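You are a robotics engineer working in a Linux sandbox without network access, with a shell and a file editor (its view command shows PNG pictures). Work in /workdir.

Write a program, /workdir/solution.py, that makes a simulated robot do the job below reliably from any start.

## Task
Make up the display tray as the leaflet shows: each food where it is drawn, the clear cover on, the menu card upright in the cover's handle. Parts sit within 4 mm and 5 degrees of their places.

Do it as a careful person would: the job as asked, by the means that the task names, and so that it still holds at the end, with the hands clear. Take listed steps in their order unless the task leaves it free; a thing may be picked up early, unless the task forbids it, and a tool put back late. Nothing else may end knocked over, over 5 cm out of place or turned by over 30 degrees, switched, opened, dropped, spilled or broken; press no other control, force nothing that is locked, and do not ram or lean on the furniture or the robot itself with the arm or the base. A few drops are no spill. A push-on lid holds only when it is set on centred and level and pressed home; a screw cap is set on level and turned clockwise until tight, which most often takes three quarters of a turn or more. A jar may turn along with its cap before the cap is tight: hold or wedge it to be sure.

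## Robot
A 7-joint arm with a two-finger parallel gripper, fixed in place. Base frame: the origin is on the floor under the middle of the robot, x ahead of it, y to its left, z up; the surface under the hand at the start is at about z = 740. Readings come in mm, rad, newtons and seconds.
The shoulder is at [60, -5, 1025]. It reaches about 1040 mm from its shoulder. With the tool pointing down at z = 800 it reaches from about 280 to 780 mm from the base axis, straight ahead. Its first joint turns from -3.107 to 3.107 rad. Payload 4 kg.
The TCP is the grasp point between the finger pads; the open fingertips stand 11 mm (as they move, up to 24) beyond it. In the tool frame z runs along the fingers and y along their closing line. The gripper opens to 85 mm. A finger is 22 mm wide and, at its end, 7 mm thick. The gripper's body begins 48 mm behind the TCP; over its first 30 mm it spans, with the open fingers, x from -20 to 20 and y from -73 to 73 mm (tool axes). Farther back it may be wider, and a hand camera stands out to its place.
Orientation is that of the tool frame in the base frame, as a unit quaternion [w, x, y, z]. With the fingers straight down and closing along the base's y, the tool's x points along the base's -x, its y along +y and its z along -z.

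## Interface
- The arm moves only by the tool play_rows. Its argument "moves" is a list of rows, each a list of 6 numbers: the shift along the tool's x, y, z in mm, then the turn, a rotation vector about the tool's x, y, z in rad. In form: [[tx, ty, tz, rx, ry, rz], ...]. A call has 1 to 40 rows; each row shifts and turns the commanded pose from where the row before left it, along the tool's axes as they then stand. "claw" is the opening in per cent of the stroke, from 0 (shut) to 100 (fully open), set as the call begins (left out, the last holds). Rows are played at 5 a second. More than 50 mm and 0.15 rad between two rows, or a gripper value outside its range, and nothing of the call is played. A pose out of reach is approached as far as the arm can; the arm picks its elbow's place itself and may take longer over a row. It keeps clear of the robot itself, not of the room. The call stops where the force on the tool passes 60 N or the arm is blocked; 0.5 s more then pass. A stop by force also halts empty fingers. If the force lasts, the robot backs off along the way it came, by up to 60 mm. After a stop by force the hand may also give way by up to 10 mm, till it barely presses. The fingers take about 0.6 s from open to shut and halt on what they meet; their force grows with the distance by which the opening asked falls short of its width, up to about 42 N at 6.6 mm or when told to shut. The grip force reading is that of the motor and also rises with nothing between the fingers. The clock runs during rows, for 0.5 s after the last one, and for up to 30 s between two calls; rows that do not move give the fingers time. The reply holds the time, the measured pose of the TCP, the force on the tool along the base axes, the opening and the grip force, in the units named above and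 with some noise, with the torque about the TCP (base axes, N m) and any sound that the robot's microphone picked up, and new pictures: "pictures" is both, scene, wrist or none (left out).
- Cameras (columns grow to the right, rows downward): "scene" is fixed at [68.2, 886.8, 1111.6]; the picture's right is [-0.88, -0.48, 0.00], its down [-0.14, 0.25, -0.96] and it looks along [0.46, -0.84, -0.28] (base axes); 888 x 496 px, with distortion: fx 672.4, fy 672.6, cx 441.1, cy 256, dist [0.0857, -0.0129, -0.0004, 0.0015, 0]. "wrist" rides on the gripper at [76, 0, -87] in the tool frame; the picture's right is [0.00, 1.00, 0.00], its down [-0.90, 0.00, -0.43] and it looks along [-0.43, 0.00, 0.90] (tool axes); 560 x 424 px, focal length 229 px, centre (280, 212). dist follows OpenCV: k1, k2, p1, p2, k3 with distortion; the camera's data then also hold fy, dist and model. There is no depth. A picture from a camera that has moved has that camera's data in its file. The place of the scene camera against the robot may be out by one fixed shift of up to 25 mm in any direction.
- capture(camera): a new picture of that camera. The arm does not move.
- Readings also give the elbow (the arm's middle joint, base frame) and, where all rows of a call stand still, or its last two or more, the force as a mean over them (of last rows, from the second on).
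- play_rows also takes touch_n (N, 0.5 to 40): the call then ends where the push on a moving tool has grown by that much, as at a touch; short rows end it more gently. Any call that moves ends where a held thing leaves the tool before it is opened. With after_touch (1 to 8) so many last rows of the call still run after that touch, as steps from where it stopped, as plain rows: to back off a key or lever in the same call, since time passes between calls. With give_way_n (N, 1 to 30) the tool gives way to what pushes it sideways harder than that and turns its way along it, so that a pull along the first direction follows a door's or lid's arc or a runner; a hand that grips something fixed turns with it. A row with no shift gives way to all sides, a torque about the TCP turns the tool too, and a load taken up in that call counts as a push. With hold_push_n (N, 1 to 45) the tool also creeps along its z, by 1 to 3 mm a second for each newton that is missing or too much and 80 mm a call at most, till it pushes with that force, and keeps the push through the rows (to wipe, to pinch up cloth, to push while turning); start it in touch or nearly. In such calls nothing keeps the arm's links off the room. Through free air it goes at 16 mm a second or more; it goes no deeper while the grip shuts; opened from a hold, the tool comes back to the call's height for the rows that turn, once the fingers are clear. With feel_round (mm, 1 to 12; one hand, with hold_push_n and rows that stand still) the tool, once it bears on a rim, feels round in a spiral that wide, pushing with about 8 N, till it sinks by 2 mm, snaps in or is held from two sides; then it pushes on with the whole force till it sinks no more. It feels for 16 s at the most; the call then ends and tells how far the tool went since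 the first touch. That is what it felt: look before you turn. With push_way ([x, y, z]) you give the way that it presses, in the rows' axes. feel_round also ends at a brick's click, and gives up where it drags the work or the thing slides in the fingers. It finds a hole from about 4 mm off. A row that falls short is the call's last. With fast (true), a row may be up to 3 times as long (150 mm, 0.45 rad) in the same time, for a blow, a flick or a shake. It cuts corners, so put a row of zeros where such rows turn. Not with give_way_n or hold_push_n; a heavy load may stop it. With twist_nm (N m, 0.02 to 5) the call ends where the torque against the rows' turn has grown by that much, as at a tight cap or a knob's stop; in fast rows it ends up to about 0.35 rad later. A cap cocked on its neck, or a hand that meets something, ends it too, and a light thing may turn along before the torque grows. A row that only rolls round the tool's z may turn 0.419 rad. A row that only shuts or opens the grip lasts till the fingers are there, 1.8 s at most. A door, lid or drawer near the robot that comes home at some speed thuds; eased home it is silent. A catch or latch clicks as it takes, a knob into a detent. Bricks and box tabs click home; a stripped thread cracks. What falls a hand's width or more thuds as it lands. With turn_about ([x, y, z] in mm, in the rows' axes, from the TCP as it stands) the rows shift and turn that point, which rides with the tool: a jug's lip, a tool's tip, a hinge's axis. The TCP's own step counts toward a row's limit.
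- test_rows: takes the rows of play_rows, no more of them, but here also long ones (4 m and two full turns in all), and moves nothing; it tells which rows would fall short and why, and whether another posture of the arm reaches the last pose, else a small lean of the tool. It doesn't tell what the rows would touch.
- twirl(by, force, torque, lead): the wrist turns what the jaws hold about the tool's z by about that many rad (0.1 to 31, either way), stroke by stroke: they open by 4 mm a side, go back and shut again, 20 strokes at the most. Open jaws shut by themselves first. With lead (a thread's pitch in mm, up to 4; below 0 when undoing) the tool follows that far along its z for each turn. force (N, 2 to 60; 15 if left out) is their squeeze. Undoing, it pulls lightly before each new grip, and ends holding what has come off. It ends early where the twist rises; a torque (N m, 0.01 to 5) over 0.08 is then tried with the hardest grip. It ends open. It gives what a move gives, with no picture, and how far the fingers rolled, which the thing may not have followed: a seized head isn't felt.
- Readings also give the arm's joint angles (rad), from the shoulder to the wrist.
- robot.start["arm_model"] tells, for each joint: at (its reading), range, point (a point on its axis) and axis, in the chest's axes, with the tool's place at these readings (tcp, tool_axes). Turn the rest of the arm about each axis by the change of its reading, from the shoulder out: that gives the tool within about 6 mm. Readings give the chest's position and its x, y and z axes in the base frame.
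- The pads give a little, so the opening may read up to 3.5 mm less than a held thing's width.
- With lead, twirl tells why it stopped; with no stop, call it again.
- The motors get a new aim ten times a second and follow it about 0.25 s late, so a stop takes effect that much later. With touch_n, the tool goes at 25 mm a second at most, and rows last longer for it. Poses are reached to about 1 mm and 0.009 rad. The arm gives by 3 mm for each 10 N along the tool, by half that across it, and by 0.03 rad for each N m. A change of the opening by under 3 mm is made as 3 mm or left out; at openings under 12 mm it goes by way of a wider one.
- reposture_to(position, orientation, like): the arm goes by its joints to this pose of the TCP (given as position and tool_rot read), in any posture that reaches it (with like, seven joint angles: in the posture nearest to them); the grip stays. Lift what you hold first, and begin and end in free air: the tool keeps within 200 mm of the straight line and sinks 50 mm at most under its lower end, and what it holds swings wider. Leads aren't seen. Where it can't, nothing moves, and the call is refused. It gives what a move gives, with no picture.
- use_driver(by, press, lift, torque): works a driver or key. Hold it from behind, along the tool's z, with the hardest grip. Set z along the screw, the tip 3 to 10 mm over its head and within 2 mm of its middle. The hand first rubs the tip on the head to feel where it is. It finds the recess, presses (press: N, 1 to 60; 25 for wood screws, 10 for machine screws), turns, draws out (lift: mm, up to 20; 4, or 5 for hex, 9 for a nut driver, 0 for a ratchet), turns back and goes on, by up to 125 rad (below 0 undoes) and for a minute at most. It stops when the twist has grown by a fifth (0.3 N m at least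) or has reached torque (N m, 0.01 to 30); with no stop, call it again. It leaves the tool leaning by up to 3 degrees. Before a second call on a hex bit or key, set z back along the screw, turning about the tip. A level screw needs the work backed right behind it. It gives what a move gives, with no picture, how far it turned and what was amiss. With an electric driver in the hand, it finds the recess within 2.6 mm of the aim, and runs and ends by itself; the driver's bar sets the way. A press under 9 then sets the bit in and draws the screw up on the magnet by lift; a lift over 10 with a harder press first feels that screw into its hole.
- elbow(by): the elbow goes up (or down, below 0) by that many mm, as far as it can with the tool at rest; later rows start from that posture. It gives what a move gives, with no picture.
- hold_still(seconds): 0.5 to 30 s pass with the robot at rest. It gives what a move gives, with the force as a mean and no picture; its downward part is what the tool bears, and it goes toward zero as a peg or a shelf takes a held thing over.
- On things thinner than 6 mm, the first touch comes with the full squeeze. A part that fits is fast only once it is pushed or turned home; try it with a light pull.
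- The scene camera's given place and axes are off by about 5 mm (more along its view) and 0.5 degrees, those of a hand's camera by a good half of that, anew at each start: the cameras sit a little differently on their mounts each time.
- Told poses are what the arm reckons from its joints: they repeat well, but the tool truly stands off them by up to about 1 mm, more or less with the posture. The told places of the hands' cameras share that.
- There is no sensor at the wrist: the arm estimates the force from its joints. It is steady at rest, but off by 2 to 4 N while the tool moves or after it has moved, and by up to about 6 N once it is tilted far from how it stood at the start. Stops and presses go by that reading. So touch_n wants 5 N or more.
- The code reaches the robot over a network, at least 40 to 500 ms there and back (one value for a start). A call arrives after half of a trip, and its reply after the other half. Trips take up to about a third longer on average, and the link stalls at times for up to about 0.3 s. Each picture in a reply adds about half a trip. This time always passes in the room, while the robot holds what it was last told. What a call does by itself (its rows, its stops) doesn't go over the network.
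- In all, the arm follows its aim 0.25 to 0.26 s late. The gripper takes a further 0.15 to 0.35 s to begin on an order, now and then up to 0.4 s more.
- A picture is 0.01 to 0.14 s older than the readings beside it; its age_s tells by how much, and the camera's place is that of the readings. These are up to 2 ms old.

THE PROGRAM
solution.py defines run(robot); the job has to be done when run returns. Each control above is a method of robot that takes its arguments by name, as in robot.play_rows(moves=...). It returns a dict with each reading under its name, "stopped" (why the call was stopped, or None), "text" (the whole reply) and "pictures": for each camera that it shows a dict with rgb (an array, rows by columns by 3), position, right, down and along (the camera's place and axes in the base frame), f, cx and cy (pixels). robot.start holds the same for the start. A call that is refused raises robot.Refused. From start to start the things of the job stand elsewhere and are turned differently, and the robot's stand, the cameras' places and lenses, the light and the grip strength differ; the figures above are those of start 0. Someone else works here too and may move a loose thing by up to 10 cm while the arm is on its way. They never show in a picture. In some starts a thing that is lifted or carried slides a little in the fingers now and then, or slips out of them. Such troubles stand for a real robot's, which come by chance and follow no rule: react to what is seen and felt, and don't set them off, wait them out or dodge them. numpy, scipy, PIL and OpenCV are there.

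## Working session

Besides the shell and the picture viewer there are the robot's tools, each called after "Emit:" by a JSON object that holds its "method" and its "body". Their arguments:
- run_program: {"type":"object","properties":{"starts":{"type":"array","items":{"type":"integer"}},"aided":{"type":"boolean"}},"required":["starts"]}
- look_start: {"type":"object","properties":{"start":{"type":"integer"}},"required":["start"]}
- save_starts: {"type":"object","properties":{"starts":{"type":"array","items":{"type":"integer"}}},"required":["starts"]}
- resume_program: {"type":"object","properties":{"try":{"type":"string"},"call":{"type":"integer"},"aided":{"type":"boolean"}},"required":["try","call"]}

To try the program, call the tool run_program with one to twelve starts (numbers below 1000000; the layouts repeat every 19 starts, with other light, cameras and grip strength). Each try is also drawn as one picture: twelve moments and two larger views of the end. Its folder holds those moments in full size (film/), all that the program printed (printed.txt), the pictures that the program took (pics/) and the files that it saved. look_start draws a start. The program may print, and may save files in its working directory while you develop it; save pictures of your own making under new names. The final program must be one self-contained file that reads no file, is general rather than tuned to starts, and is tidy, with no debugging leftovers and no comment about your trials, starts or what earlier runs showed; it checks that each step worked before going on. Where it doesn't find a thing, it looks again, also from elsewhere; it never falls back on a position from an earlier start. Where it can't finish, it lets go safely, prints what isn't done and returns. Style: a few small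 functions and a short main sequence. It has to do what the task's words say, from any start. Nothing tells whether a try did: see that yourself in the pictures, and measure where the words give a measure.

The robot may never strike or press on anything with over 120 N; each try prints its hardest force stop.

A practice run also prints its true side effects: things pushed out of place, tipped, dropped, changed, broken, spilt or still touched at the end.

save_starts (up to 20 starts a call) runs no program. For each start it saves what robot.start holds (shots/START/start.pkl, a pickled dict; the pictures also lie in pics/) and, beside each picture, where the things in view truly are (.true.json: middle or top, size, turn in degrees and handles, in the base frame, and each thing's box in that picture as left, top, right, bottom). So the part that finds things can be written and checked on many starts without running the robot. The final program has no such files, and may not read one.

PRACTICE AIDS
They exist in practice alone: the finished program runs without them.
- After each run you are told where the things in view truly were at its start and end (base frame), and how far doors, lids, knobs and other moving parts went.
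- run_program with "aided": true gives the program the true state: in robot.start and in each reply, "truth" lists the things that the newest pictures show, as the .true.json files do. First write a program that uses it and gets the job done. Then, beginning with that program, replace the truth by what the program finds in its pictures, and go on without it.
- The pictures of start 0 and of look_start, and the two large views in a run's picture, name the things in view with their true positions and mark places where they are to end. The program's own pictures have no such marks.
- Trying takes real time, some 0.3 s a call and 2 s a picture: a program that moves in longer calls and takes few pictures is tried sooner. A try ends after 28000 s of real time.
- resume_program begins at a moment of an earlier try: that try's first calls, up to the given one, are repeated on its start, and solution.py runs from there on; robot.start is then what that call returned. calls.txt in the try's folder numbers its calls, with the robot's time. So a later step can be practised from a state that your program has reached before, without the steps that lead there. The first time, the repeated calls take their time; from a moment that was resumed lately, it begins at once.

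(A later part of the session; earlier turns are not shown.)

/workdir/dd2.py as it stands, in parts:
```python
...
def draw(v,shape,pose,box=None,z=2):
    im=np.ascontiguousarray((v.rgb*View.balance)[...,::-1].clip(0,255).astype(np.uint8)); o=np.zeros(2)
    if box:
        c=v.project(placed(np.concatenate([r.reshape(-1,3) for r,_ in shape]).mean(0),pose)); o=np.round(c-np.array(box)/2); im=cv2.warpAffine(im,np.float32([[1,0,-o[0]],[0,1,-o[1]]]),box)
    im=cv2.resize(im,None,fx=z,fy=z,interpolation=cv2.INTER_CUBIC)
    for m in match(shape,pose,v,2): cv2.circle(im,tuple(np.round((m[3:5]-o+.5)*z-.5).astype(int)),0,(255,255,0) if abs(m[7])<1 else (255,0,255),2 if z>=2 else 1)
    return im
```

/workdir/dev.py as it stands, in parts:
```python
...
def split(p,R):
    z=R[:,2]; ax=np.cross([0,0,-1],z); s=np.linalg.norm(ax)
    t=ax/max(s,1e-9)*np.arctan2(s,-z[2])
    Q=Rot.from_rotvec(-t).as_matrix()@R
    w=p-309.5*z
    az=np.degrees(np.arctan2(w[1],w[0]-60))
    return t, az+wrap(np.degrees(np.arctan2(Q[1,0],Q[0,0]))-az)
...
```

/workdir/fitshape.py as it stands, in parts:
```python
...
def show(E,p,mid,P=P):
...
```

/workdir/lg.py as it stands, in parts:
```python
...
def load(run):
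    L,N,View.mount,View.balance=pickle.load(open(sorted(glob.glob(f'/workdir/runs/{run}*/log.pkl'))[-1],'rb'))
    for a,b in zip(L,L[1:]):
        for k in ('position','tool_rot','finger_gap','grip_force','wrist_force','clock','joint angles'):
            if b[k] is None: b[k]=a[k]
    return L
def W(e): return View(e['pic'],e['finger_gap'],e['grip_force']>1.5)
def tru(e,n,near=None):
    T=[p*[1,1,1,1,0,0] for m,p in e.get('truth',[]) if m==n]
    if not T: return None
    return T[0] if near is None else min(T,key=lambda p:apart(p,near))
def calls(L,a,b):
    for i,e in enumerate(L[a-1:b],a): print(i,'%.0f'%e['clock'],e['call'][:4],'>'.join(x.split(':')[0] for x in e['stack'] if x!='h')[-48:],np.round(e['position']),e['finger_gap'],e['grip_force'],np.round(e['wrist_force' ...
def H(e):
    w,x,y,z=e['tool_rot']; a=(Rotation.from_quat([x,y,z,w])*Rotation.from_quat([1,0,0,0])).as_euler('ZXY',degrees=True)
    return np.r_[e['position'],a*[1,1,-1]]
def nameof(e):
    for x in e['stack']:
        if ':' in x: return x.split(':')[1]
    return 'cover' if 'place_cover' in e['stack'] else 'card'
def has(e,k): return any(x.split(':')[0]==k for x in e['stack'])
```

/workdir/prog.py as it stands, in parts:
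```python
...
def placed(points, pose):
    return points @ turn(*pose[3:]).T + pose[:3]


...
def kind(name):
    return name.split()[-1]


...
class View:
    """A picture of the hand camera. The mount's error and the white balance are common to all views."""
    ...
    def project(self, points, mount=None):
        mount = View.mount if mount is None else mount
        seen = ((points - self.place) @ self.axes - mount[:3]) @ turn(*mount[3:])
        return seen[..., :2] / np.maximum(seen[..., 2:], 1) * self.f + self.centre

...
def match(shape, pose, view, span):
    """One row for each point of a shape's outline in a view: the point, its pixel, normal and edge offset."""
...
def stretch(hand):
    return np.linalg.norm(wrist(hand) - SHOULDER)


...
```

Emit:
{"method": "run_program", "body": {"starts": [22,36,40,42], "aided": true}}

```text
start 22: the program ran to its end; ended at 560 s after 286 calls; force stops 0; side effects: none; picture: runs/033_start22/film.png
truly, at the start (base frame, mm): display tray middle [595.0, -70.0, 763.0], turned -95.0 degrees; rice block middle [571.0, 429.0, 763.0], turned 1.0 degrees; vegetable fritter middle [576.0, 347.0, 755.0], turned -69.0 degrees; fried chicken piece middle [574.0, 266.0, 759.0], turned 8.0 degrees; tempeh finger middle [467.0, 446.0, 753.0], turned -1.0 degrees; tempeh finger middle [470.0, 393.0, 753.0], turned 4.0 degrees; corn round middle [469.0, 328.0, 761.0], turned -89.0 degrees; watermelon block middle [473.0, 257.0, 757.0], turned -93.0 degrees; clear tray cover middle [640.0, -391.0, 776.0], turned 98.0 degrees; menu card middle [783.0, 185.0, 778.0], turned -88.0 degrees
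truly, at the end (base frame, mm): display tray middle [596.0, -69.0, 763.0], turned -95.0 degrees; rice block middle [679.0, -120.0, 762.0], turned 82.0 degrees; vegetable fritter middle [607.0, -113.0, 754.0], turned -96.0 degrees; fried chicken piece middle [510.0, -104.0, 758.0], turned -34.0 degrees; tempeh finger middle [687.0, -44.0, 753.0], turned -6.0 degrees; tempeh finger middle [692.0, -12.0, 753.0], turned -5.0 degrees; corn round middle [600.0, -19.0, 760.0], turned -95.0 degrees; watermelon block middle [512.0, -12.0, 756.0], turned -5.0 degrees; clear tray cover middle [596.0, -69.0, 813.0], turned 85.0 degrees; menu card middle [598.0, -69.0, 865.0], turned -6.0 degrees; card stand middle [787.0, 185.0, 751.0], turned 2.0 degrees; portion pan middle [521.0, 350.0, 746.0], turned -89.0 degrees; leaflet middle [929.0, -10.0, 873.0], turned -90.0 degrees
22 find fritter (-1.3 2.8 0.0 -0.1 0.0 0.0)
60 rice (-2.7 0.4 -0.5) true (-0.1 0.5 -1.0 0.0)
76 rice (-2.2 0.3 -0.4) true (-0.1 0.5 -1.0 0.0)
98 find inner tempeh (1.2 2.8 0.0 0.6 0.0 0.0)
153 find outer tempeh (2.9 1.4 0.0 0.0 0.0 0.0)
173 find melon (3.2 0.7 0.0 0 0.0 0.0)
175 find corn (-2.4 2.3 0.0 0.2 0.0 0.0)
193 find corn (-0.6 3.1 0.0 0.6 0.0 0.0)
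197 find rice (1.1 -3.8 0.0 4.3 0.0 0.0)
197 rice (-1.6 0.4 4.5) true (-0.1 0.5 0.0 0.0)
213 rice (0.9 0.9 -3.1) true (0.9 0.6 -3.0 0.0)
215 find chicken (2.5 1.7 0.0 -0.1 0.0 0.0)
217 inner tempeh (2.0 1.1 -0.9) true (0.5 1.2 -1.0 0.0)
219 find outer tempeh (2.9 1.5 0.0 -0.3 0.0 0.0)
219 outer tempeh (3.0 1.3 -1.2) true (2.2 2.2 -1.0 0.0)
235 find melon (3.0 0.7 0.0 0.0 0.0 0.0)
237 find corn (-1.3 3.4 0.0 0.3 0.0 0.0)
257 cover (-0.7 -0.5 -0.4 -0.2 0 -0.1) true (1.0 0.1 0.0 0.0)
260 ! place_card ['travel', 'pick_up:card', 'move:card']  [('out of reach', 'row 7 (row 7: joint 4 at its end (1 is a')] (737 172 856) 34.3
262 home
285 card (-1.6 0.0 0.3) true (2.0 0.2 0.0 0.0)
The tray is made up.

start 36: the program ran to its end; ended at 705 s after 330 calls; force stops 0; side effects: none; picture: runs/033_start36/film.png
truly, at the start (base frame, mm): display tray middle [709.0, -117.0, 763.0], turned -12.0 degrees; rice block middle [709.0, 298.0, 763.0], turned -16.0 degrees; vegetable fritter middle [690.0, 218.0, 755.0], turned -86.0 degrees; fried chicken piece middle [664.0, 141.0, 759.0], turned -9.0 degrees; tempeh finger middle [615.0, 346.0, 753.0], turned -18.0 degrees; tempeh finger middle [602.0, 293.0, 753.0], turned -13.0 degrees; corn round middle [582.0, 232.0, 761.0], turned -106.0 degrees; watermelon block middle [564.0, 162.0, 757.0], turned -110.0 degrees; clear tray cover middle [575.0, -507.0, 776.0], turned 54.0 degrees; menu card middle [872.0, 202.0, 778.0], turned -88.0 degrees
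truly, at the end (base frame, mm): display tray middle [717.0, -120.0, 763.0], turned -13.0 degrees; rice block middle [775.0, -43.0, 762.0], turned -11.0 degrees; vegetable fritter middle [762.0, -117.0, 754.0], turned -12.0 degrees; fried chicken piece middle [741.0, -212.0, 758.0], turned 46.0 degrees; tempeh finger middle [672.0, -21.0, 753.0], turned 77.0 degrees; tempeh finger middle [703.0, -26.0, 753.0], turned 77.0 degrees; corn round middle [667.0, -109.0, 760.0], turned -115.0 degrees; watermelon block middle [646.0, -195.0, 756.0], turned 77.0 degrees; clear tray cover middle [718.0, -120.0, 813.0], turned -13.0 degrees; menu card middle [719.0, -120.0, 865.0], turned -103.0 degrees; leaflet middle [995.0, -193.0, 873.0], turned -88.0 degrees
44 unconfirmed rice
44 move failed rice 68.8
48 find rice (3.2 0.9 0.0 0.5 0.0 0.0)
58 move failed rice 51.2
60 no rice at (680 218)
72 survey 480
75 ! place_food:rice ['travel', 'look', 'look_over:rice'] 2: the held thing left the tool; the commande [] (578 -81 848) 48.3
76 ! place_food:rice ['travel', 'look', 'look_over:rice'] 1: the held thing left the tool; the commande [] (578 -81 847) 48.3
80 find rice (4.3 0.2 4.0 1.6 0.0 0.0)
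87 ! place_food:rice ['carry', 'move:rice'] 4: the held thing left the tool; the commande [] (581 -79 797) 49.3
91 move failed rice 49.3
93 find rice (4.0 -0.3 4.0 -3.6 0.0 0.0)
111 rice (0.2 -3.8 0.6) true (0.2 -4.8 2.0 0.0)
136 home
147 chicken (4.1 -1.1 -0.8) true (2.4 -0.7 -2.0 0.0)
234 ! place_food:melon ['lower', 'set_down', 'carry'] 9: the force on the tool changed by as much a [] (650 -196 777) 38.4
263 rice (-0.2 -2.6 0.4) true (-0.1 -3.8 2.0 0.0)
276 ! place_cover ['travel', 'pick_up:cover', 'move:cover']  [('out of reach', 'row 6 (row 6: joint 4 at its end (1 is a')] (567 -493 925) 48.6
278 home
297 cover (0.3 0.6 0.1 0.4 -0.3 -0.3) true (-0.2 1.0 0.0 0.0)
300 ! place_card ['travel', 'pick_up:card', 'move:card']  [('out of reach', 'row 2 (row 2: joint 4 at its end (1 is a')] (796 234 841) 34.6
302 home
322 ! straighten_card ['travel', 'look', 'find_card_on_cover']  [('out of reach', 'row 15 (row 15: joint 4 at its end (1 is')] (732 -155 965) 22.7
324 home
329 card (-0.6 2.0 0.3) true (-0.2 1.0 0.0 2.0)
The tray is made up.

start 40: the program ran to its end; ended at 635 s after 265 calls; force stops 0; side effects: none; picture: runs/033_start40/film.png
truly, at the start (base frame, mm): display tray middle [379.0, -482.0, 763.0], turned 90.0 degrees; rice block middle [741.0, -214.0, 763.0], turned -43.0 degrees; vegetable fritter middle [688.0, -276.0, 755.0], turned -113.0 degrees; fried chicken piece middle [630.0, -332.0, 759.0], turned -36.0 degrees; tempeh finger middle [678.0, -128.0, 753.0], turned -45.0 degrees; tempeh finger middle [643.0, -169.0, 753.0], turned -40.0 degrees; corn round middle [598.0, -215.0, 761.0], turned -133.0 degrees; watermelon block middle [551.0, -269.0, 757.0], turned -137.0 degrees; clear tray cover middle [95.0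, -750.0, 776.0], turned -131.0 degrees; menu card middle [722.0, -385.0, 778.0], turned -145.0 degrees; portion pan middle [650.0, -235.0, 746.0], turned -133.0 degrees; card stand middle [722.0, -385.0, 751.0], turned -55.0 degrees
truly, at the end (base frame, mm): display tray middle [380.0, -482.0, 763.0], turned 90.0 degrees; rice block middle [294.0, -439.0, 762.0], turned -90.0 degrees; vegetable fritter middle [368.0, -438.0, 754.0], turned 90.0 degrees; fried chicken piece middle [465.0, -438.0, 758.0], turned 150.0 degrees; tempeh finger middle [291.0, -547.0, 753.0], turned -1.0 degrees; tempeh finger middle [291.0, -516.0, 753.0], turned -1.0 degrees; corn round middle [381.0, -531.0, 760.0], turned -144.0 degrees; watermelon block middle [469.0, -532.0, 756.0], turned -180.0 degrees; clear tray cover middle [381.0, -483.0, 813.0], turned -90.0 degrees; menu card middle [380.0, -483.0, 865.0], turned 180.0 degrees
81 chicken (2.8 -0.3 0.2) true (3.0 -0.3 -1.0 0.0)
174 melon (2.5 2.5 0.4) true (2.0 2.0 0.0 0.0)
240 cover (0.9 -0.9 0.3 0.0 -0.2 0.2) true (1.0 -1.0 0.0 0.0)
264 card (-0.8 0.0 0.1) true (1.0 0 0.0 0.0)
The tray is made up.

start 42: the program ran to its end; ended at 677 s after 418 calls; force stops 0; side effects: none; picture: runs/033_start42/film.png
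truly, at the start (base frame, mm): display tray middle [511.0, -93.0, 763.0], turned 73.0 degrees; rice block middle [551.0, 345.0, 763.0], turned 22.0 degrees; vegetable fritter middle [585.0, 271.0, 755.0], turned -48.0 degrees; fried chicken piece middle [612.0, 194.0, 759.0], turned 29.0 degrees; tempeh finger middle [447.0, 323.0, 753.0], turned 20.0 degrees; tempeh finger middle [470.0, 274.0, 753.0], turned 25.0 degrees; corn round middle [492.0, 214.0, 761.0], turned -68.0 degrees; watermelon block middle [522.0, 148.0, 757.0], turned -72.0 degrees; clear tray cover middle [589.0, -445.0, 776.0], turned -28.0 degrees; menu card middle [770.0, 27.0, 778.0], turned -97.0 degrees; portion pan middle [533.0, 253.0, 746.0], turned -68.0 degrees
truly, at the end (base frame, mm): display tray middle [513.0, -93.0, 763.0], turned 73.0 degrees; rice block middle [443.0, -26.0, 762.0], turned 74.0 degrees; vegetable fritter middle [513.0, -49.0, 754.0], turned 73.0 degrees; fried chicken piece middle [606.0, -76.0, 758.0], turned 135.0 degrees; tempeh finger middle [418.0, -118.0, 753.0], turned -23.0 degrees; tempeh finger middle [474.0, 268.0, 753.0], turned 27.0 degrees; corn round middle [493.0, 213.0, 761.0], turned -68.0 degrees; watermelon block middle [522.0, 148.0, 757.0], turned -72.0 degrees; clear tray cover middle [589.0, -445.0, 776.0], turned -28.0 degrees; menu card middle [770.0, 27.0, 778.0], turned -97.0 degrees; card stand middle [771.0, 26.0, 751.0], turned -7.0 degrees; portion pan middle [533.0, 253.0, 746.0], turned -68.0 degrees; leaflet middle [927.0, -120.0, 873.0], turned -90.0 degrees
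'lower', 'set_down', 'carry'] 4: the force on the tool changed by as much a [] (412 -110 789) 24.8
285 move failed inner tempeh 28.1
299 ! place_food:inner tempeh ['lower', 'set_down', 'carry'] 8: the force on the tool changed by as much a [] (414 -112 792) 24.8
304 ! place_food:inner tempeh ['lower', 'set_down', 'carry'] 8: the force on the tool changed by as much a [] (414 -109 792) 24.8
310 ! place_food:inner tempeh ['lower', 'set_down', 'carry'] 4: the force on the tool changed by as much a [] (415 -112 790) 24.8
315 ! place_food:inner tempeh ['lower', 'set_down', 'carry'] 8: the force on the tool changed by as much a [] (417 -113 790) 24.8
316 ! place_food:inner tempeh ['lower', 'set_down', 'carry'] 4: the force on the tool changed by as much a [] (417 -112 790) 24.8
321 ! place_food:inner tempeh ['lower', 'set_down', 'carry'] 8: the force on the tool changed by as much a [] (412 -110 790) 24.8
322 ! place_food:inner tempeh ['lower', 'set_down', 'carry'] 4: the force on the tool changed by as much a [] (413 -110 789) 24.8
331 move failed inner tempeh 28.1
345 ! place_food:inner tempeh ['lower', 'set_down', 'carry'] 8: the force on the tool changed by as much a [] (415 -112 795) 24.8
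350 ! place_food:inner tempeh ['lower', 'set_down', 'carry'] 8: the force on the tool changed by as much a [] (415 -108 795) 24.8
355 ! place_food:inner tempeh ['lower', 'set_down', 'carry'] 8: the force on the tool changed by as much a [] (414 -113 795) 24.8
360 ! place_food:inner tempeh ['lower', 'set_down', 'carry'] 8: the force on the tool changed by as much a [] (418 -112 794) 24.8
365 ! place_food:inner tempeh ['lower', 'set_down', 'carry'] 8: the force on the tool changed by as much a [] (412 -109 794) 24.8
374 move failed inner tempeh 28.4
388 ! place_food:inner tempeh ['lower', 'set_down', 'carry'] 8: the force on the tool changed by as much a [] (416 -112 792) 24.8
393 ! place_food:inner tempeh ['lower', 'set_down', 'carry'] 8: the force on the tool changed by as much a [] (414 -110 791) 24.8
398 ! place_food:inner tempeh ['lower', 'set_down', 'carry'] 8: the force on the tool changed by as much a [] (414 -113 791) 24.8
403 ! place_food:inner tempeh ['lower', 'set_down', 'carry'] 8: the force on the tool changed by as much a [] (418 -112 793) 24.8
408 ! place_food:inner tempeh ['lower', 'set_down', 'carry'] 8: the force on the tool changed by as much a [] (411 -110 793) 24.8
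417 move failed inner tempeh 28.4
Not done: the inner tempeh does not come to its place.
```

```bash
cd /workdir && ls runs/033_start42 && head -c 2500 runs/033_start42/notes.txt; echo; python - <<'E'
from lg import *
L=load('033_start36'); calls(L,38,92)
E
```

```text
calls.txt
film
film.png
log.pkl
notes.txt
pics
printed.txt
solution.py
12 survey 480
20 mount (0.0 -4.2 -7.9 0 0.0 0)
20 find tray (1.0 0.7 0.0 -0.1 0.0 0.0)
22 find fritter (1.8 0.7 0.0 1.2 0.0 0.0)
22 plan (-5 0 0) (-5 -0 0)
40 find fritter (-0.9 -1.3 0.0 -1.4 0.0 0.0)
40 fritter (0.7 -0.5 -1.1) true (0.0 -0.3 0.0 0.0)
42 find rice (0.5 -1.2 0.0 0.0 0.0 0.0)
42 plan (360 0 0) (360 -0 0)
55 ! place_food:rice ['lower', 'set_down', 'carry'] 8: the force on the tool changed by as much a [] (443 -26 778) 51.3
60 find rice (-0.6 -1.4 0.0 -0.4 0.0 0.0)
60 rice (0.8 0.4 0.8) true (0.5 0.3 1.0 0.0)
62 find chicken (0.8 -1.0 0.0 -0.4 0.0 0.0)
62 plan (-2 -0 -9) (-2 -0 -9)
80 find chicken (-1.2 -0.5 0.0 0.0 0.0 0.0)
80 chicken (1.4 -0.1 2.2) true (0 -0.9 2.0 0.0)
82 find inner tempeh (1.5 -0.3 0.0 0.5 0.0 0.0)
82 plan (360 0 0) (360 -0 0)
94 ! place_food:inner tempeh ['lower', 'set_down', 'carry'] 8: the held thing left the tool; the commande [] (414 -110 793) 22.7
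96 ! place_food:inner tempeh ['lower', 'set_down', 'carry'] 4: the force on the tool changed by as much a [] (415 -110 786) 22.7
99 find tray (0.0 -0.1 0.0 -0.3 0.0 0.0)
99 move failed inner tempeh 22.7
103 find inner tempeh (0.9 -0.4 0.0 0.5 0.0 0.0)
103 plan (360 0 0) (360 0 0)
116 ! place_food:inner tempeh ['lower', 'set_down', 'carry'] 3: the force on the tool changed by as much a [] (414 -110 789) 24.8
122 ! place_food:inner tempeh ['lower', 'set_down', 'carry'] 4: the force on the tool changed by as much a [] (414 -110 788) 24.8
128 ! place_food:inner tempeh ['lower', 'set_down', 'carry'] 4: the force on the tool changed by as much a [] (414 -112 788) 24.8
134 ! place_food:inner tempeh ['lower', 'set_down', 'carry'] 4: the force on the tool changed by as much a [] (417 -112 788) 24.8
140 ! place_food:inner tempeh ['lower', 'set_down', 'carry'] 3: the force on the tool changed by as much a [] (412 -110 788) 24.8
149 find tray (0.1 0.1 0.0 -0.3 0.0 0.0)
149 move failed inner tempeh 28.4
151 find inner tempeh (1.3 -0.7 0.0 0.2 0.0 0.0)
151 plan (360 0 0) (360 0 0)
163 ! place_food:inner tempeh ['lower', 'set_down', 'carry'] 8: the force on the tool changed by as much a [] (413 -111 795) 24.8
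168 ! place_food:inner tempeh ['lower', 'set_down', 'carry'] 8: the force on the tool changed by as much a [] (415 -109 794) 24.8
173 ! place_food:inner tempeh ['lower', 'set_down', 'carry'] 8: the force on the tool changed by as much a [] (414 -112 795) 24.8
178 ! place_food:inner tempeh ['lower', 'set_down', 'carry'] 8: the force on the tool changed by as much a [] (417 -112 794) 2
38 93 play place_food>move>carry>set_down>travel>go>play [ 755. -114.  828.] 52.8 0.0 [ 1. -2. -1.] 
39 94 play ind><genexpr>>spot>look_over>look>travel>go>play [ 680. -102.  845.] 52.8 0.1 [1. 0. 0.] 
40 94 capt >find_on_tray>find><genexpr>>spot>look_over>look [ 680. -102.  845.] 52.8 0.1 [1. 0. 0.] 
41 102 play ind><genexpr>>spot>look_over>look>travel>go>play [653. 273. 845.] 52.8 0.1 [ 2. -2.  0.] 
42 102 capt >find_on_tray>find><genexpr>>spot>look_over>look [653. 273. 845.] 52.8 0.1 [ 2. -2.  0.] 
43 106 play place_food>move>pick_up>travel>go>play [710. 297. 831.] 68.8 0.0 [ 1. -1.  0.] 
44 106 capt place_food>move>pick_up>look [710. 297. 831.] 68.8 0.0 [ 1. -1.  0.] 
45 109 play ind><genexpr>>spot>look_over>look>travel>go>play [641. 266. 845.] 68.8 0.0 [ 2. -2.  0.] 
46 109 capt >find_on_tray>find><genexpr>>spot>look_over>look [641. 266. 845.] 68.8 0.0 [ 2. -2.  0.] 
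47 112 play ind><genexpr>>spot>look_over>look>travel>go>play [607. 193. 846.] 68.8 0.0 [ 1. -2. -2.] 
48 112 capt >find_on_tray>find><genexpr>>spot>look_over>look [607. 193. 846.] 68.8 0.0 [ 1. -2. -2.] 
49 116 play place_food>move>pick_up>travel>go>play [681. 218. 831.] 68.8 0.0 [-0. -2. -0.] 
50 116 capt place_food>move>pick_up>look [681. 218. 831.] 68.8 0.0 [-0. -2. -0.] 
51 117 play place_food>move>pick_up>travel>go>play [679. 218. 816.] 68.8 0.1 [ 1. -1.  0.] 
52 120 play place_food>move>pick_up>lower>go>play [680. 218. 771.] 68.8 0.0 [ 3. -2.  0.] 
53 122 play place_food>move>pick_up>grip>play [680. 218. 771.] 57.6 0.0 [ 2. -1.  0.] 
54 125 play place_food>move>pick_up>grip>play [680. 218. 772.] 51.2 7.4 [ 2. -2.  3.] 
55 127 play place_food>move>carry>go>play [679. 218. 796.] 51.2 7.7 [ 2. -2. -1.] 
56 128 play place_food>move>carry>travel>go>play [680. 218. 846.] 52.5 0.2 [ 2. -0. -1.] 
57 131 play ind><genexpr>>spot>look_over>look>travel>go>play [ 720. -119.  947.] 51.2 8.8 [ 2. -1. -1.] 
58 131 capt ace_food>move>find><genexpr>>spot>look_over>look [ 720. -119.  947.] 51.2 8.8 [ 2. -1. -1.] 
59 136 play ind><genexpr>>spot>look_over>look>travel>go>play [608. 192. 847.] 51.2 8.8 [ 3. -0. -2.] 
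60 136 capt >find_on_tray>find><genexpr>>spot>look_over>look [608. 192. 847.] 51.2 8.8 [ 3. -0. -2.] 
61 140 play _tray>find><genexpr>>guesses>survey>home>go>play [608. 192. 978.] 51.2 9.1 [ 3. -3. -1.] 
62 143 repo >find_on_tray>find><genexpr>>guesses>survey>home [ 450.   -0. 1080.] 51.2 9.4 [ 1. -1. -2.] 
63 146 play ind><genexpr>>guesses>survey>look>travel>go>play [ 223. -451. 1090.] 51.2 9.4 [ 2. -2. -3.] 
64 146 capt >find_on_tray>find><genexpr>>guesses>survey>look [ 223. -451. 1090.] 51.2 9.4 [ 2. -2. -3.] 
65 150 play ind><genexpr>>guesses>survey>look>travel>go>play [ 453. -277. 1090.] 51.2 9.2 [ 2. -2. -2.] 
66 150 capt >find_on_tray>find><genexpr>>guesses>survey>look [ 453. -277. 1090.] 51.2 9.2 [ 2. -2. -2.] 
67 152 play ind><genexpr>>guesses>survey>look>travel>go>play [ 540.    0. 1090.] 51.2 8.6 [ 1. -1. -1.] 
68 152 capt >find_on_tray>find><genexpr>>guesses>survey>look [ 540.    0. 1090.] 51.2 8.6 [ 1. -1. -1.] 
69 156 play ind><genexpr>>guesses>survey>look>travel>go>play [ 454.  275. 1090.] 51.2 9.0 [-0. -1. -1.] 
70 156 capt >find_on_tray>find><genexpr>>guesses>survey>look [ 454.  275. 1090.] 51.2 9.0 [-0. -1. -1.] 
71 158 play ind><genexpr>>guesses>survey>look>travel>go>play [ 225.  450. 1090.] 50.9 8.3 [ 1. -2. -2.] 
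72 158 capt >find_on_tray>find><genexpr>>guesses>survey>look [ 225.  450. 1090.] 50.9 8.3 [ 1. -2. -2.] 
73 166 play ind><genexpr>>spot>look_over>look>travel>go>play [594.  -7. 848.] 50.9 8.2 [ 2. -1. -1.] 
74 166 capt >find_on_tray>find><genexpr>>spot>look_over>look [594.  -7. 848.] 50.9 8.2 [ 2. -1. -1.] 
75 169 play ind><genexpr>>spot>look_over>look>travel>go>play [578. -81. 848.] 48.3 0.0 [ 1. -1. -0.] 2: the held thing left the tool; th
76 170 play ind><genexpr>>spot>look_over>look>travel>go>play [578. -81. 847.] 48.3 0.1 [ 1. -2.  0.] 1: the held thing left the tool; th
77 171 play ind><genexpr>>spot>look_over>look>travel>go>play [578. -81. 847.] 48.3 0.1 [ 1. -2.  0.] 
78 171 capt >find_on_tray>find><genexpr>>spot>look_over>look [578. -81. 847.] 48.3 0.1 [ 1. -2.  0.] 
79 175 play ind><genexpr>>spot>look_over>look>travel>go>play [504. -68. 846.] 48.3 0.0 [ 0. -1. -1.] 
80 175 capt >find_on_tray>find><genexpr>>spot>look_over>look [504. -68. 846.] 48.3 0.0 [ 0. -1. -1.] 
81 178 play place_food>move>pick_up>travel>go>play [580. -80. 832.] 68.5 0.0 [ 2. -1. -1.] 
82 178 capt place_food>move>pick_up>look [580. -80. 832.] 68.5 0.0 [ 2. -1. -1.] 
83 180 play place_food>move>pick_up>travel>go>play [580. -79. 816.] 68.5 0.1 [ 1. -2.  1.] 
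84 182 play place_food>move>pick_up>lower>go>play [581. -80. 771.] 68.5 0.0 [ 1. -2.  0.] 
85 185 play place_food>move>pick_up>grip>play [581. -79. 771.] 57.3 0.0 [ 1. -2.  0.] 
86 188 play place_food>move>pick_up>grip>play [581. -79. 772.] 51.2 9.4 [ 1. -2.  0.] 
87 190 play place_food>move>carry>go>play [581. -79. 797.] 49.3 0.1 [ 1. -1.  0.] 4: the held thing left the tool; th
88 191 play place_food>move>carry>go>play [581. -80. 797.] 49.3 0.0 [1. 0. 0.] 
89 192 play place_food>move>carry>travel>go>play [580. -80. 848.] 49.3 0.1 [ 2. -0.  0.] 
90 194 play ind><genexpr>>spot>look_over>look>travel>go>play [ 718. -120.  948.] 49.3 0.1 [ 1. -0.  0.] 
91 194 capt ace_food>move>find><genexpr>>spot>look_over>look [ 718. -120.  948.] 49.3 0.1 [ 1. -0.  0.] 
92 197 play ind><genexpr>>spot>look_over>look>travel>go>play [504. -68. 847.] 49.3 0.0 [ 1. -2. -1.] 
```

```bash
cd /workdir && grep -h mount runs/02[37]*/notes.txt runs/033*/notes.txt; cat > t13.py <<'E'
# best mount by truth vs calibrated
from lg import *
import sys
from scipy.optimize import least_squares
for run in sys.argv[1:]:
    L=load(run); m0=View.mount.copy(); obs=[]
    for i,e in enumerate(L):
        if 'pic' not in e or 'truth' not in e or has(e,'survey') or e['grip_force']>.5: continue
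        v=W(e); st=[x.split(':')[1] for x in e['stack'] if x.startswith(('look_over:','pick_up:'))]
        if not st: continue
        k=kind(st[-1]); 
        if k in('cover','card'): continue
        t=tru(e,k,e['poses'].get(st[-1],H(e)))
        if t is None: continue
        if k=='tray': t[2]=740
        View.mount=m0.copy(); q,sh=fit(LOOKS[k].shape,t,[v],LOOKS[k].slack)
        if sh<.5: continue
        rows=match(LOOKS[k].shape,q,v,2); P=rows[:,:3]
        px=v.project(placed(P,q)); obs.append((i,k,v,placed(P,t),px,(q-t)[:2],((q-t)[:3]@v.axes)[:2],H(e)))
    res=lambda m:np.concatenate([((v.project(P,m)-px)/len(P)**.5).ravel() for i,k,v,P,px,*_ in obs])
    r=least_squares(res,m0); print(run,'cal',m0,'best',r.x,'rms %.2f > %.2f'%tuple(np.sqrt((res(m)**2).sum()/len(obs)) for m in (m0,r.x)))
    if len(sys.argv)==2:
        for i,k,v,P,px,d,dc,h in obs: print(i,k,'world',d,'cam',dc,'after',(v.project(P,r.x)-px).mean(0),h.round())
E
python t13.py 033_start22; python t13.py 033_start36 033_start40 033_start42 027_start20 027_start21 027_start25 027_start33
```

```text
20 mount (3.3 0.7 -1.8 -0.1 0 -0.2)
21 mount (0.5 1.4 2.9 -0.1 0.0 -0.4)
20 mount (1.8 3.0 -0.1 0 -0.2 -0.1)
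20 mount (2.0 1.1 -4.4 -0.1 -0.2 -0.2)
21 mount (0.7 1.4 2.9 -0.2 0.0 -0.4)
20 mount (-1.3 -0.9 8.4 0.3 0.3 0.3)
20 mount (-1.4 0 -3.6 0.0 0.1 -0.1)
20 mount (1.5 2.8 -0.2 -0.1 -0.2 0)
20 mount (0.1 -3.4 1.4 0.0 -0.6 0.1)
20 mount (-1.5 -1.1 8.5 0.2 0.3 0.4)
20 mount (0.2 -3.1 1.6 0 -0.5 0.0)
21 mount (-1.9 -2.8 3.2 0 0.0 -0.2)
20 mount (0.0 -4.2 -7.9 0 0.0 0)
033_start22 cal [-1.49 -1.07  8.5   0.23  0.26  0.39] best [-0.15  3.88 10.79  0.09  1.29  0.2 ] rms 4.28 > 1.68
13 tray world [2.72 1.11] cam [-0.77  2.55] after [ 0.52 -2.89] [ 590.  -75.  949. -142.    0.   -0.]
15 tray world [2.58 1.41] cam [-2.9  -0.42] after [ 2.99 -0.44] [604. -77. 903. -52.  -0.  -0.]
17 tray world [2.85 1.2 ] cam [ 0.79 -2.69] after [-0.92  2.59] [605. -64. 968.  38.  -0.  -0.]
19 tray world [2.63 1.3 ] cam [2.88 0.53] after [-3.11 -1.15] [592. -62. 924. 128.  -0.  -0.]
21 fritter world [2.12 2.24] cam [-0.66 -2.71] after [0.02 1.1 ] [513. 305. 846.  34.  -0.  -0.]
23 fritter world [1.33 1.64] cam [ 1.73 -1.09] after [-3.47 -1.15] [578. 349. 830. 106.   0.  -0.]
39 fritter world [2.7  0.21] cam [-0.75 -2.35] after [0.18 0.45] [532. -97. 847. -12.  -0.   0.]
41 rice world [1.59 1.28] cam [ 0.06 -1.85] after [-1.13 -0.69] [518. 391. 848.  40.   0.   0.]
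43 rice world [1.62 0.82] cam [-0.79 -1.48] after [ 0.02 -0.75] [573. 432. 833.   1.   0.   0.]
59 rice world [2.95 0.17] cam [-0.72 -2.59] after [0.08 0.69] [ 605. -104.  845.  -11.   -0.    0.]
75 rice world [2.56 0.63] cam [-1.1  -2.16] after [ 0.69 -0.17] [ 606. -105.  846.  -11.    0.   -0.]
77 chicken world [1.57 1.36] cam [-0.45 -1.83] after [-0.37 -0.7 ] [493. 235. 846.  28.  -0.   0.]
79 chicken world [1.14 0.82] cam [-0.69 -1.1 ] after [-0.15 -1.35] [569. 267. 831.   6.  -0.  -0.]
97 tempeh world [1.29 1.9 ] cam [-0.32 -2.05] after [-0.28  0.07] [416. 393. 845.  48.  -0.  -0.]
99 tempeh world [1.42 1.64] cam [-1.66 -1.27] after [ 1.25 -0.79] [469. 449. 832.  -1.   0.  -0.]
115 tempeh world [1.79 1.48] cam [-1.61 -1.51] after [ 1.44 -1.12] [612. -40. 845.  -4.  -0.   0.]
130 tempeh world [2.12 0.51] cam [-0.67 -1.88] after [ 0.04 -0.41] [613. -39. 846.  -4.   0.  -0.]
132 tempeh world [0.77 1.75] cam [-0.61 -1.64] after [ 0.17 -0.53] [417. 392. 847.  48.   0.   0.]
134 tempeh world [1.16 1.52] cam [-0.29 -1.71] after [-0.55 -0.78] [416. 343. 846.  44.  -0.  -0.]
136 tempeh world [1.46 0.97] cam [-0.86 -1.37] after [ 0.18 -0.67] [471. 395. 833.   4.   0.  -0.]
152 tempeh world [3.05 1.11] cam [-1.18 -2.73] after [0.82 1.16] [614. -12. 845.  -1.  -0.   0.]
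154 melon world [2.04 1.38] cam [-0.1  -2.22] after [-1.02 -0.34] [411. 218. 846.  32.   0.  -0.]
156 melon world [2.31 0.83] cam [-0.93 -2.05] after [0.22 0.21] [475. 259. 834.  -3.   0.  -0.]
172 melon world [3.23 0.44] cam [-0.51 -2.91] after [-0.32  1.12] [437.  -8. 846.  -1.   0.   0.]
174 corn world [2.2  2.45] cam [-0.54 -2.93] after [-0.33  1.02] [409. 283. 847.  39.  -0.  -0.]
176 corn world [2.05 2.38] cam [-0.53 -2.79] after [-0.35  1.24] [471. 331. 837.  40.  -0.  -0.]
192 corn world [3.21 0.24] cam [-0.35 -2.89] after [-0.64  0.92] [526. -14. 846.  -2.  -0.   0.]
194 fritter world [2.7 0.3] cam [-0.84 -2.33] after [0.32 0.38] [533. -98. 846. -12.   0.  -0.]
196 rice world [2.6  0.97] cam [-1.46 -2.13] after [ 1.27 -0.21] [ 607. -106.  846.  -11.   -0.    0.]
212 rice world [2.32 0.58] cam [-1.01 -1.96] after [ 0.56 -0.56] [ 608. -104.  846.  -11.    0.    0.]
214 chicken world [ 2.99 -0.04] cam [-0.64 -2.64] after [-0.05  0.9 ] [437. -86. 846. -13.   0.   0.]
216 tempeh world [2.29 0.51] cam [-0.67 -2.03] after [ 0.04 -0.09] [612. -38. 847.  -4.  -0.   0.]
218 tempeh world [3.09 1.21] cam [-1.27 -2.76] after [0.94 1.26] [614. -11. 847.  -1.  -0.  -0.]
232 tempeh world [1.8  0.78] cam [-0.81 -1.62] after [ 0.25 -0.89] [617.  -9. 846.  -1.  -0.   0.]
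234 melon world [3.01 0.47] cam [-0.55 -2.71] after [-0.26  0.69] [440.  -9. 846.  -1.  -0.   0.]
236 corn world [3.38 1.  ] cam [-1.11 -3.02] after [0.66 1.16] [528. -16. 846.  -2.  -0.  -0.]
033_start36 cal [ 0.19 -3.13  1.59 -0.   -0.51  0.04] best [ 0.24 -0.46  2.28 -0.26 -0.03  0.07] rms 2.28 > 1.29
033_start40 cal [-1.89 -2.76  3.22 -0.02  0.   -0.18] best [-1.55 -0.87  3.65  0.02  0.34 -0.29] rms 1.69 > 0.98
033_start42 cal [ 0.03 -4.16 -7.91 -0.01  0.04 -0.04] best [-1.38 -2.37 -7.45 -0.12  0.33  0.2 ] rms 1.57 > 0.82
027_start20 cal [ 1.97  1.12 -4.37 -0.09 -0.2  -0.16] best [ 1.5   1.77 -4.21  0.31 -0.03 -0.12] rms 1.16 > 1.04
027_start21 cal [ 0.75  1.36  2.89 -0.22  0.02 -0.41] best [ 0.25  2.91  3.26  0.    0.33 -0.36] rms 1.48 > 1.11
027_start25 cal [-1.38 -0.01 -3.59  0.01  0.14 -0.07] best [-3.41  2.5  -2.92 -0.1   0.66  0.29] rms 2.38 > 1.12
027_start33 cal [ 1.45  2.84 -0.17 -0.07 -0.19 -0.03] best [ 2.03  5.06  1.03 -0.2   0.16 -0.15] rms 2.42 > 1.18
```

```bash
cd /workdir && cat mont.py; cat > show.py <<'E'
from lg import *
import sys
run=sys.argv[1]; L=load(run); ims=[]
for a in sys.argv[2:]:
    i=int(a); e=L[i-1]; n=nameof(e); k=kind(n); v=W(e); p=L[min(i,len(L)-1)]['poses'].get(n,tru(e,k))
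    ims.append(draw(v,LOOKS[k].shape,p,(150,150),3))
cv2.imwrite('v/show.png',np.vstack([np.hstack((ims+[ims[0]*0]*3)[j:j+3]) for j in range(0,len(ims),3)]))
E
python show.py 033_start22 60 197 213
```

```text
import sys,cv2,numpy as np,os
def mont(ims,cols,out,scale=1,labels=None):
    ims=[cv2.resize(i,None,fx=scale,fy=scale,interpolation=cv2.INTER_CUBIC if scale>1 else cv2.INTER_AREA) for i in ims]
    h=max(i.shape[0] for i in ims);w=max(i.shape[1] for i in ims)
    rows=-(-len(ims)//cols); B=np.zeros((rows*h,cols*w,3),np.uint8)
    for k,i in enumerate(ims):
        y,x=k//cols*h,k%cols*w; B[y:y+i.shape[0],x:x+i.shape[1]]=i if i.ndim==3 else i[...,None]
        if labels: cv2.putText(B,str(labels[k]),(x+4,y+16),0,.5,(0,255,255),1)
    cv2.imwrite(out,B)
if __name__=='__main__':
    f=sys.argv[3:]; mont([cv2.imread(x) for x in f],int(sys.argv[1]),'v/a.png',float(sys.argv[2]),[os.path.basename(x) for x in f])
```

View /workdir/v/show.png

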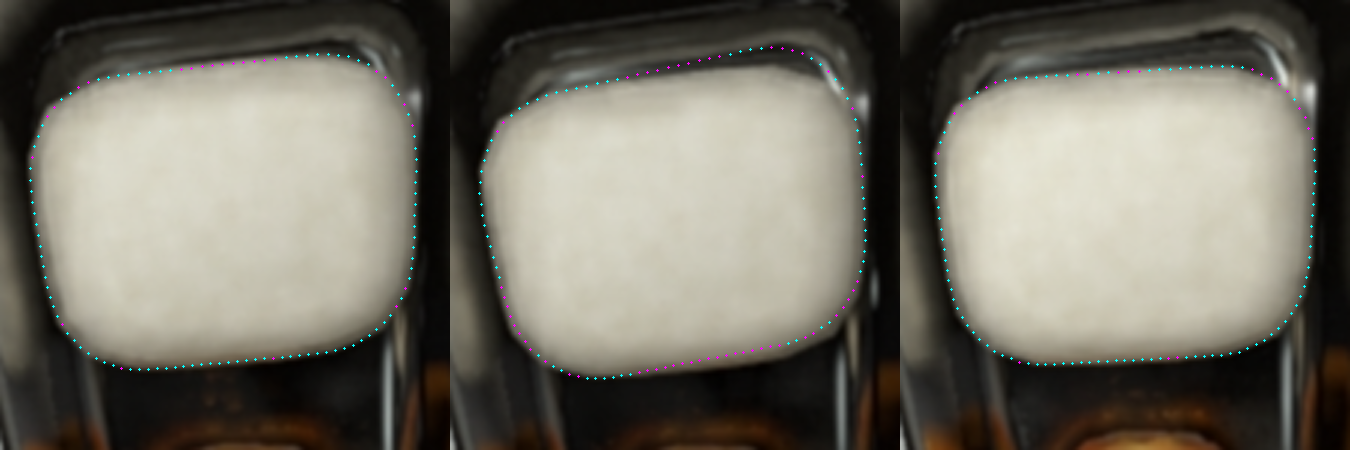

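```bash
cd /workdir && python - <<'E'
from lg import *
for run in ('033_start22','033_start36'):
    L=load(run)
    for i,e in enumerate(L):
        if 'reach' in open(f'runs/{run}/notes.txt').read() and i+1 in {'033_start22':(260,),'033_start36':(135,136,276,300,322)}[run]:
            print(run,i+1,'from',e['from'].round(),'%.0f'%stretch(e['from']),'to',H(e).round(),'%.0f'%stretch(H(e)),np.array(L[i-1]['joint angles']),np.array(e['joint angles']),e['stopped'])
L=load('033_start36'); calls(L,132,138)
L=load('033_start42'); calls(L,86,97)
print([ (n,p.round()) for n,p in L[98]['truth'] if n=='tempeh'])
E
grep -n "reach" runs/033_start36/calls.txt | head -3; sed -n 276,277p runs/033_start36/calls.txt | cut -c1-600; python -c "
import pickle,glob
s=pickle.load(open(glob.glob('/workdir/shots/*/start.pkl')[0],'rb')); print(s['arm_model'])"
```

```text
033_start22 260 from [714. 166. 851.  14.   0.   0.] 688 to [737. 172. 856. -24.  -3.  -3.] 735 [ 0.21  1.08 -0.15  0.71  0.14  1.36 -0.06] [ 0.25  1.36  0.01  0.05  0.    1.81 -0.67] None
033_start36 135 from [ 738. -218.  835.   45.    0.   -0.] 724 to [ 737. -217.  979.   45.   -6.    3.] 725 [-0.36  1.28 -0.34  0.34  0.32  1.55  1.04] [-0.36  1.07 -0.34  0.34  0.3   1.63  1.04] None
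033_start36 136 from [ 738. -218.  980.   45.   -6.    3.] 726 to [ 450.   -0. 1080.    0.   -0.   20.] 447 [-0.36  1.07 -0.34  0.34  0.3   1.63  1.04] [-0.4  -0.04 -0.37  1.85 -0.03  0.98  0.04] None
033_start36 276 from [ 565. -489.  947.   90.   -3.   -3.] 720 to [ 567. -493.  925.   56.    0.   -3.] 735 [-0.85  1.11 -0.55  0.38  0.5   1.63  2.24] [-0.76  1.26 -0.41  0.07  0.45  1.81  1.72] None
033_start36 300 from [793. 238. 839. -31.   8.   8.] 722 to [796. 234. 841. -21.   9.   5.] 735 [ 0.33  1.23  0.09  0.39 -0.07  1.32 -0.85] [ 0.28  1.4   0.04  0.02 -0.11  1.57 -0.66] None
033_start36 322 from [ 711. -125.  985. -145.    0.    0.] 715 to [ 732. -155.  965.  -56.    3.   -3.] 735 [-0.19  0.98 -0.01  0.47  0.01  1.69 -2.35] [-0.26  1.21 -0.17  0.04  0.1   1.89 -0.75] None
132 273 play place_food>move>carry>go>play [658. 142. 792.] 44.8 6.1 [ 2. -1. -0.] 
133 274 play place_food>move>carry>travel>go>play [658. 141. 843.] 44.8 6.4 [ 1. -2. -1.] 
134 276 play place_food>move>carry>travel>go>play [ 738. -218.  835.] 44.8 5.8 [ 1. -1. -0.] 
135 278 play place_food>move>carry>travel>home>go>play [ 737. -217.  979.] 44.8 6.8 [ 2. -1. -2.] 
136 283 repo place_food>move>carry>travel>home [ 450.   -0. 1080.] 44.5 5.2 [ 2. -2. -1.] 
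137 286 play place_food>move>carry>travel>go>play [ 738. -216.  949.] 44.5 5.9 [ 1. -2. -0.] 
138 291 play place_food>move>carry>travel>go>play [ 737. -217.  840.] 44.5 5.5 [-0. -1. -0.] 
86 185 play place_food>move>pick_up>lower>go>play [448. 322. 774.] 40.8 0.2 [ 3. -0. -0.] 
87 188 play place_food>move>pick_up>grip>play [448. 322. 775.] 29.7 0.2 [ 3. -0. -0.] 
88 191 play place_food>move>pick_up>grip>play [448. 322. 775.] 24.8 7.9 [ 2.  0. -0.] 
89 192 play place_food>move>carry>go>play [448. 323. 800.] 24.8 8.1 [1. 1. 1.] 
90 193 play place_food>move>carry>travel>go>play [448. 323. 849.] 24.8 7.7 [2. 0. 1.] 
91 196 play place_food>move>carry>travel>go>play [ 414. -111.  843.] 24.8 7.6 [ 1.  1. -0.] 
92 196 capt place_food>move>carry>look [ 414. -111.  843.] 24.8 7.6 [ 1.  1. -0.] 
93 197 play place_food>move>carry>travel>go>play [ 415. -110.  828.] 24.8 8.1 [ 1. -0. -1.] 
94 199 play place_food>move>carry>set_down>lower>go>play [ 414. -110.  793.] 22.7 0.1 [-1.  1.  0.] 8: the held thing left the tool; th
95 200 play place_food>move>carry>set_down>lower>go>play [ 414. -111.  789.] 22.7 0.1 [-1.  1.  1.] 
96 201 play place_food>move>carry>set_down>lower>go>play [ 415. -110.  786.] 22.7 0.1 [-2. -1. -0.] 4: the force on the tool changed by
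97 202 play place_food>move>carry>set_down>travel>go>play [ 414. -110.  841.] 22.7 0.1 [ 0.  2. -1.] 
[('tempeh', array([ 414., -115.,  743.,  -22.,    0.,    0.])), ('tempeh', array([470., 274., 744.,  25.,   0.,   0.]))]
276 573.8 s play_rows
277 575.3 s play_rows
{'at': [-0.14294, 0.50039, 0.57177, 1.42279, -0.27279, 1.29783, -2.40873], 'range': [[-3.05433, 3.05433], [-2.19911, 2.19911], [-3.05433, 3.05433], [0.03491, 2.53073], [-3.05433, 3.05433], [-2.04204, 2.04204], [-3.05433, 3.05433]], 'point': [[60.0, 0.0, -128.4], [59.2, -5.3, 0.0], [158.2, -26.0, 184.6], [261.9, -35.5, 367.5], [414.9, -164.8, 309.7], [490.8, -232.9, 281.1], [490.9, -232.8, 113.7]], 'axis': [[0.0, 0.0, 1.0], [0.1425, 0.9898, 0.0], [-0.4748, 0.0684, -0.8774], [0.5898, 0.7647, -0.2596], [-0.7161, 0.6439, 0.2696], [0.6686, 0.7436, -0.0002], [0.0001, 0.0002, 1.0]], 'slides': [False, False, False, False, False, False, False], 'tcp': [490.9, -232.8, -28.4], 'tool_axes': [[-1.0, -0.0005, 0.0001], [-0.0005, 1.0, -0.0002], [-0.0001, -0.0002, -1.0]]}
```

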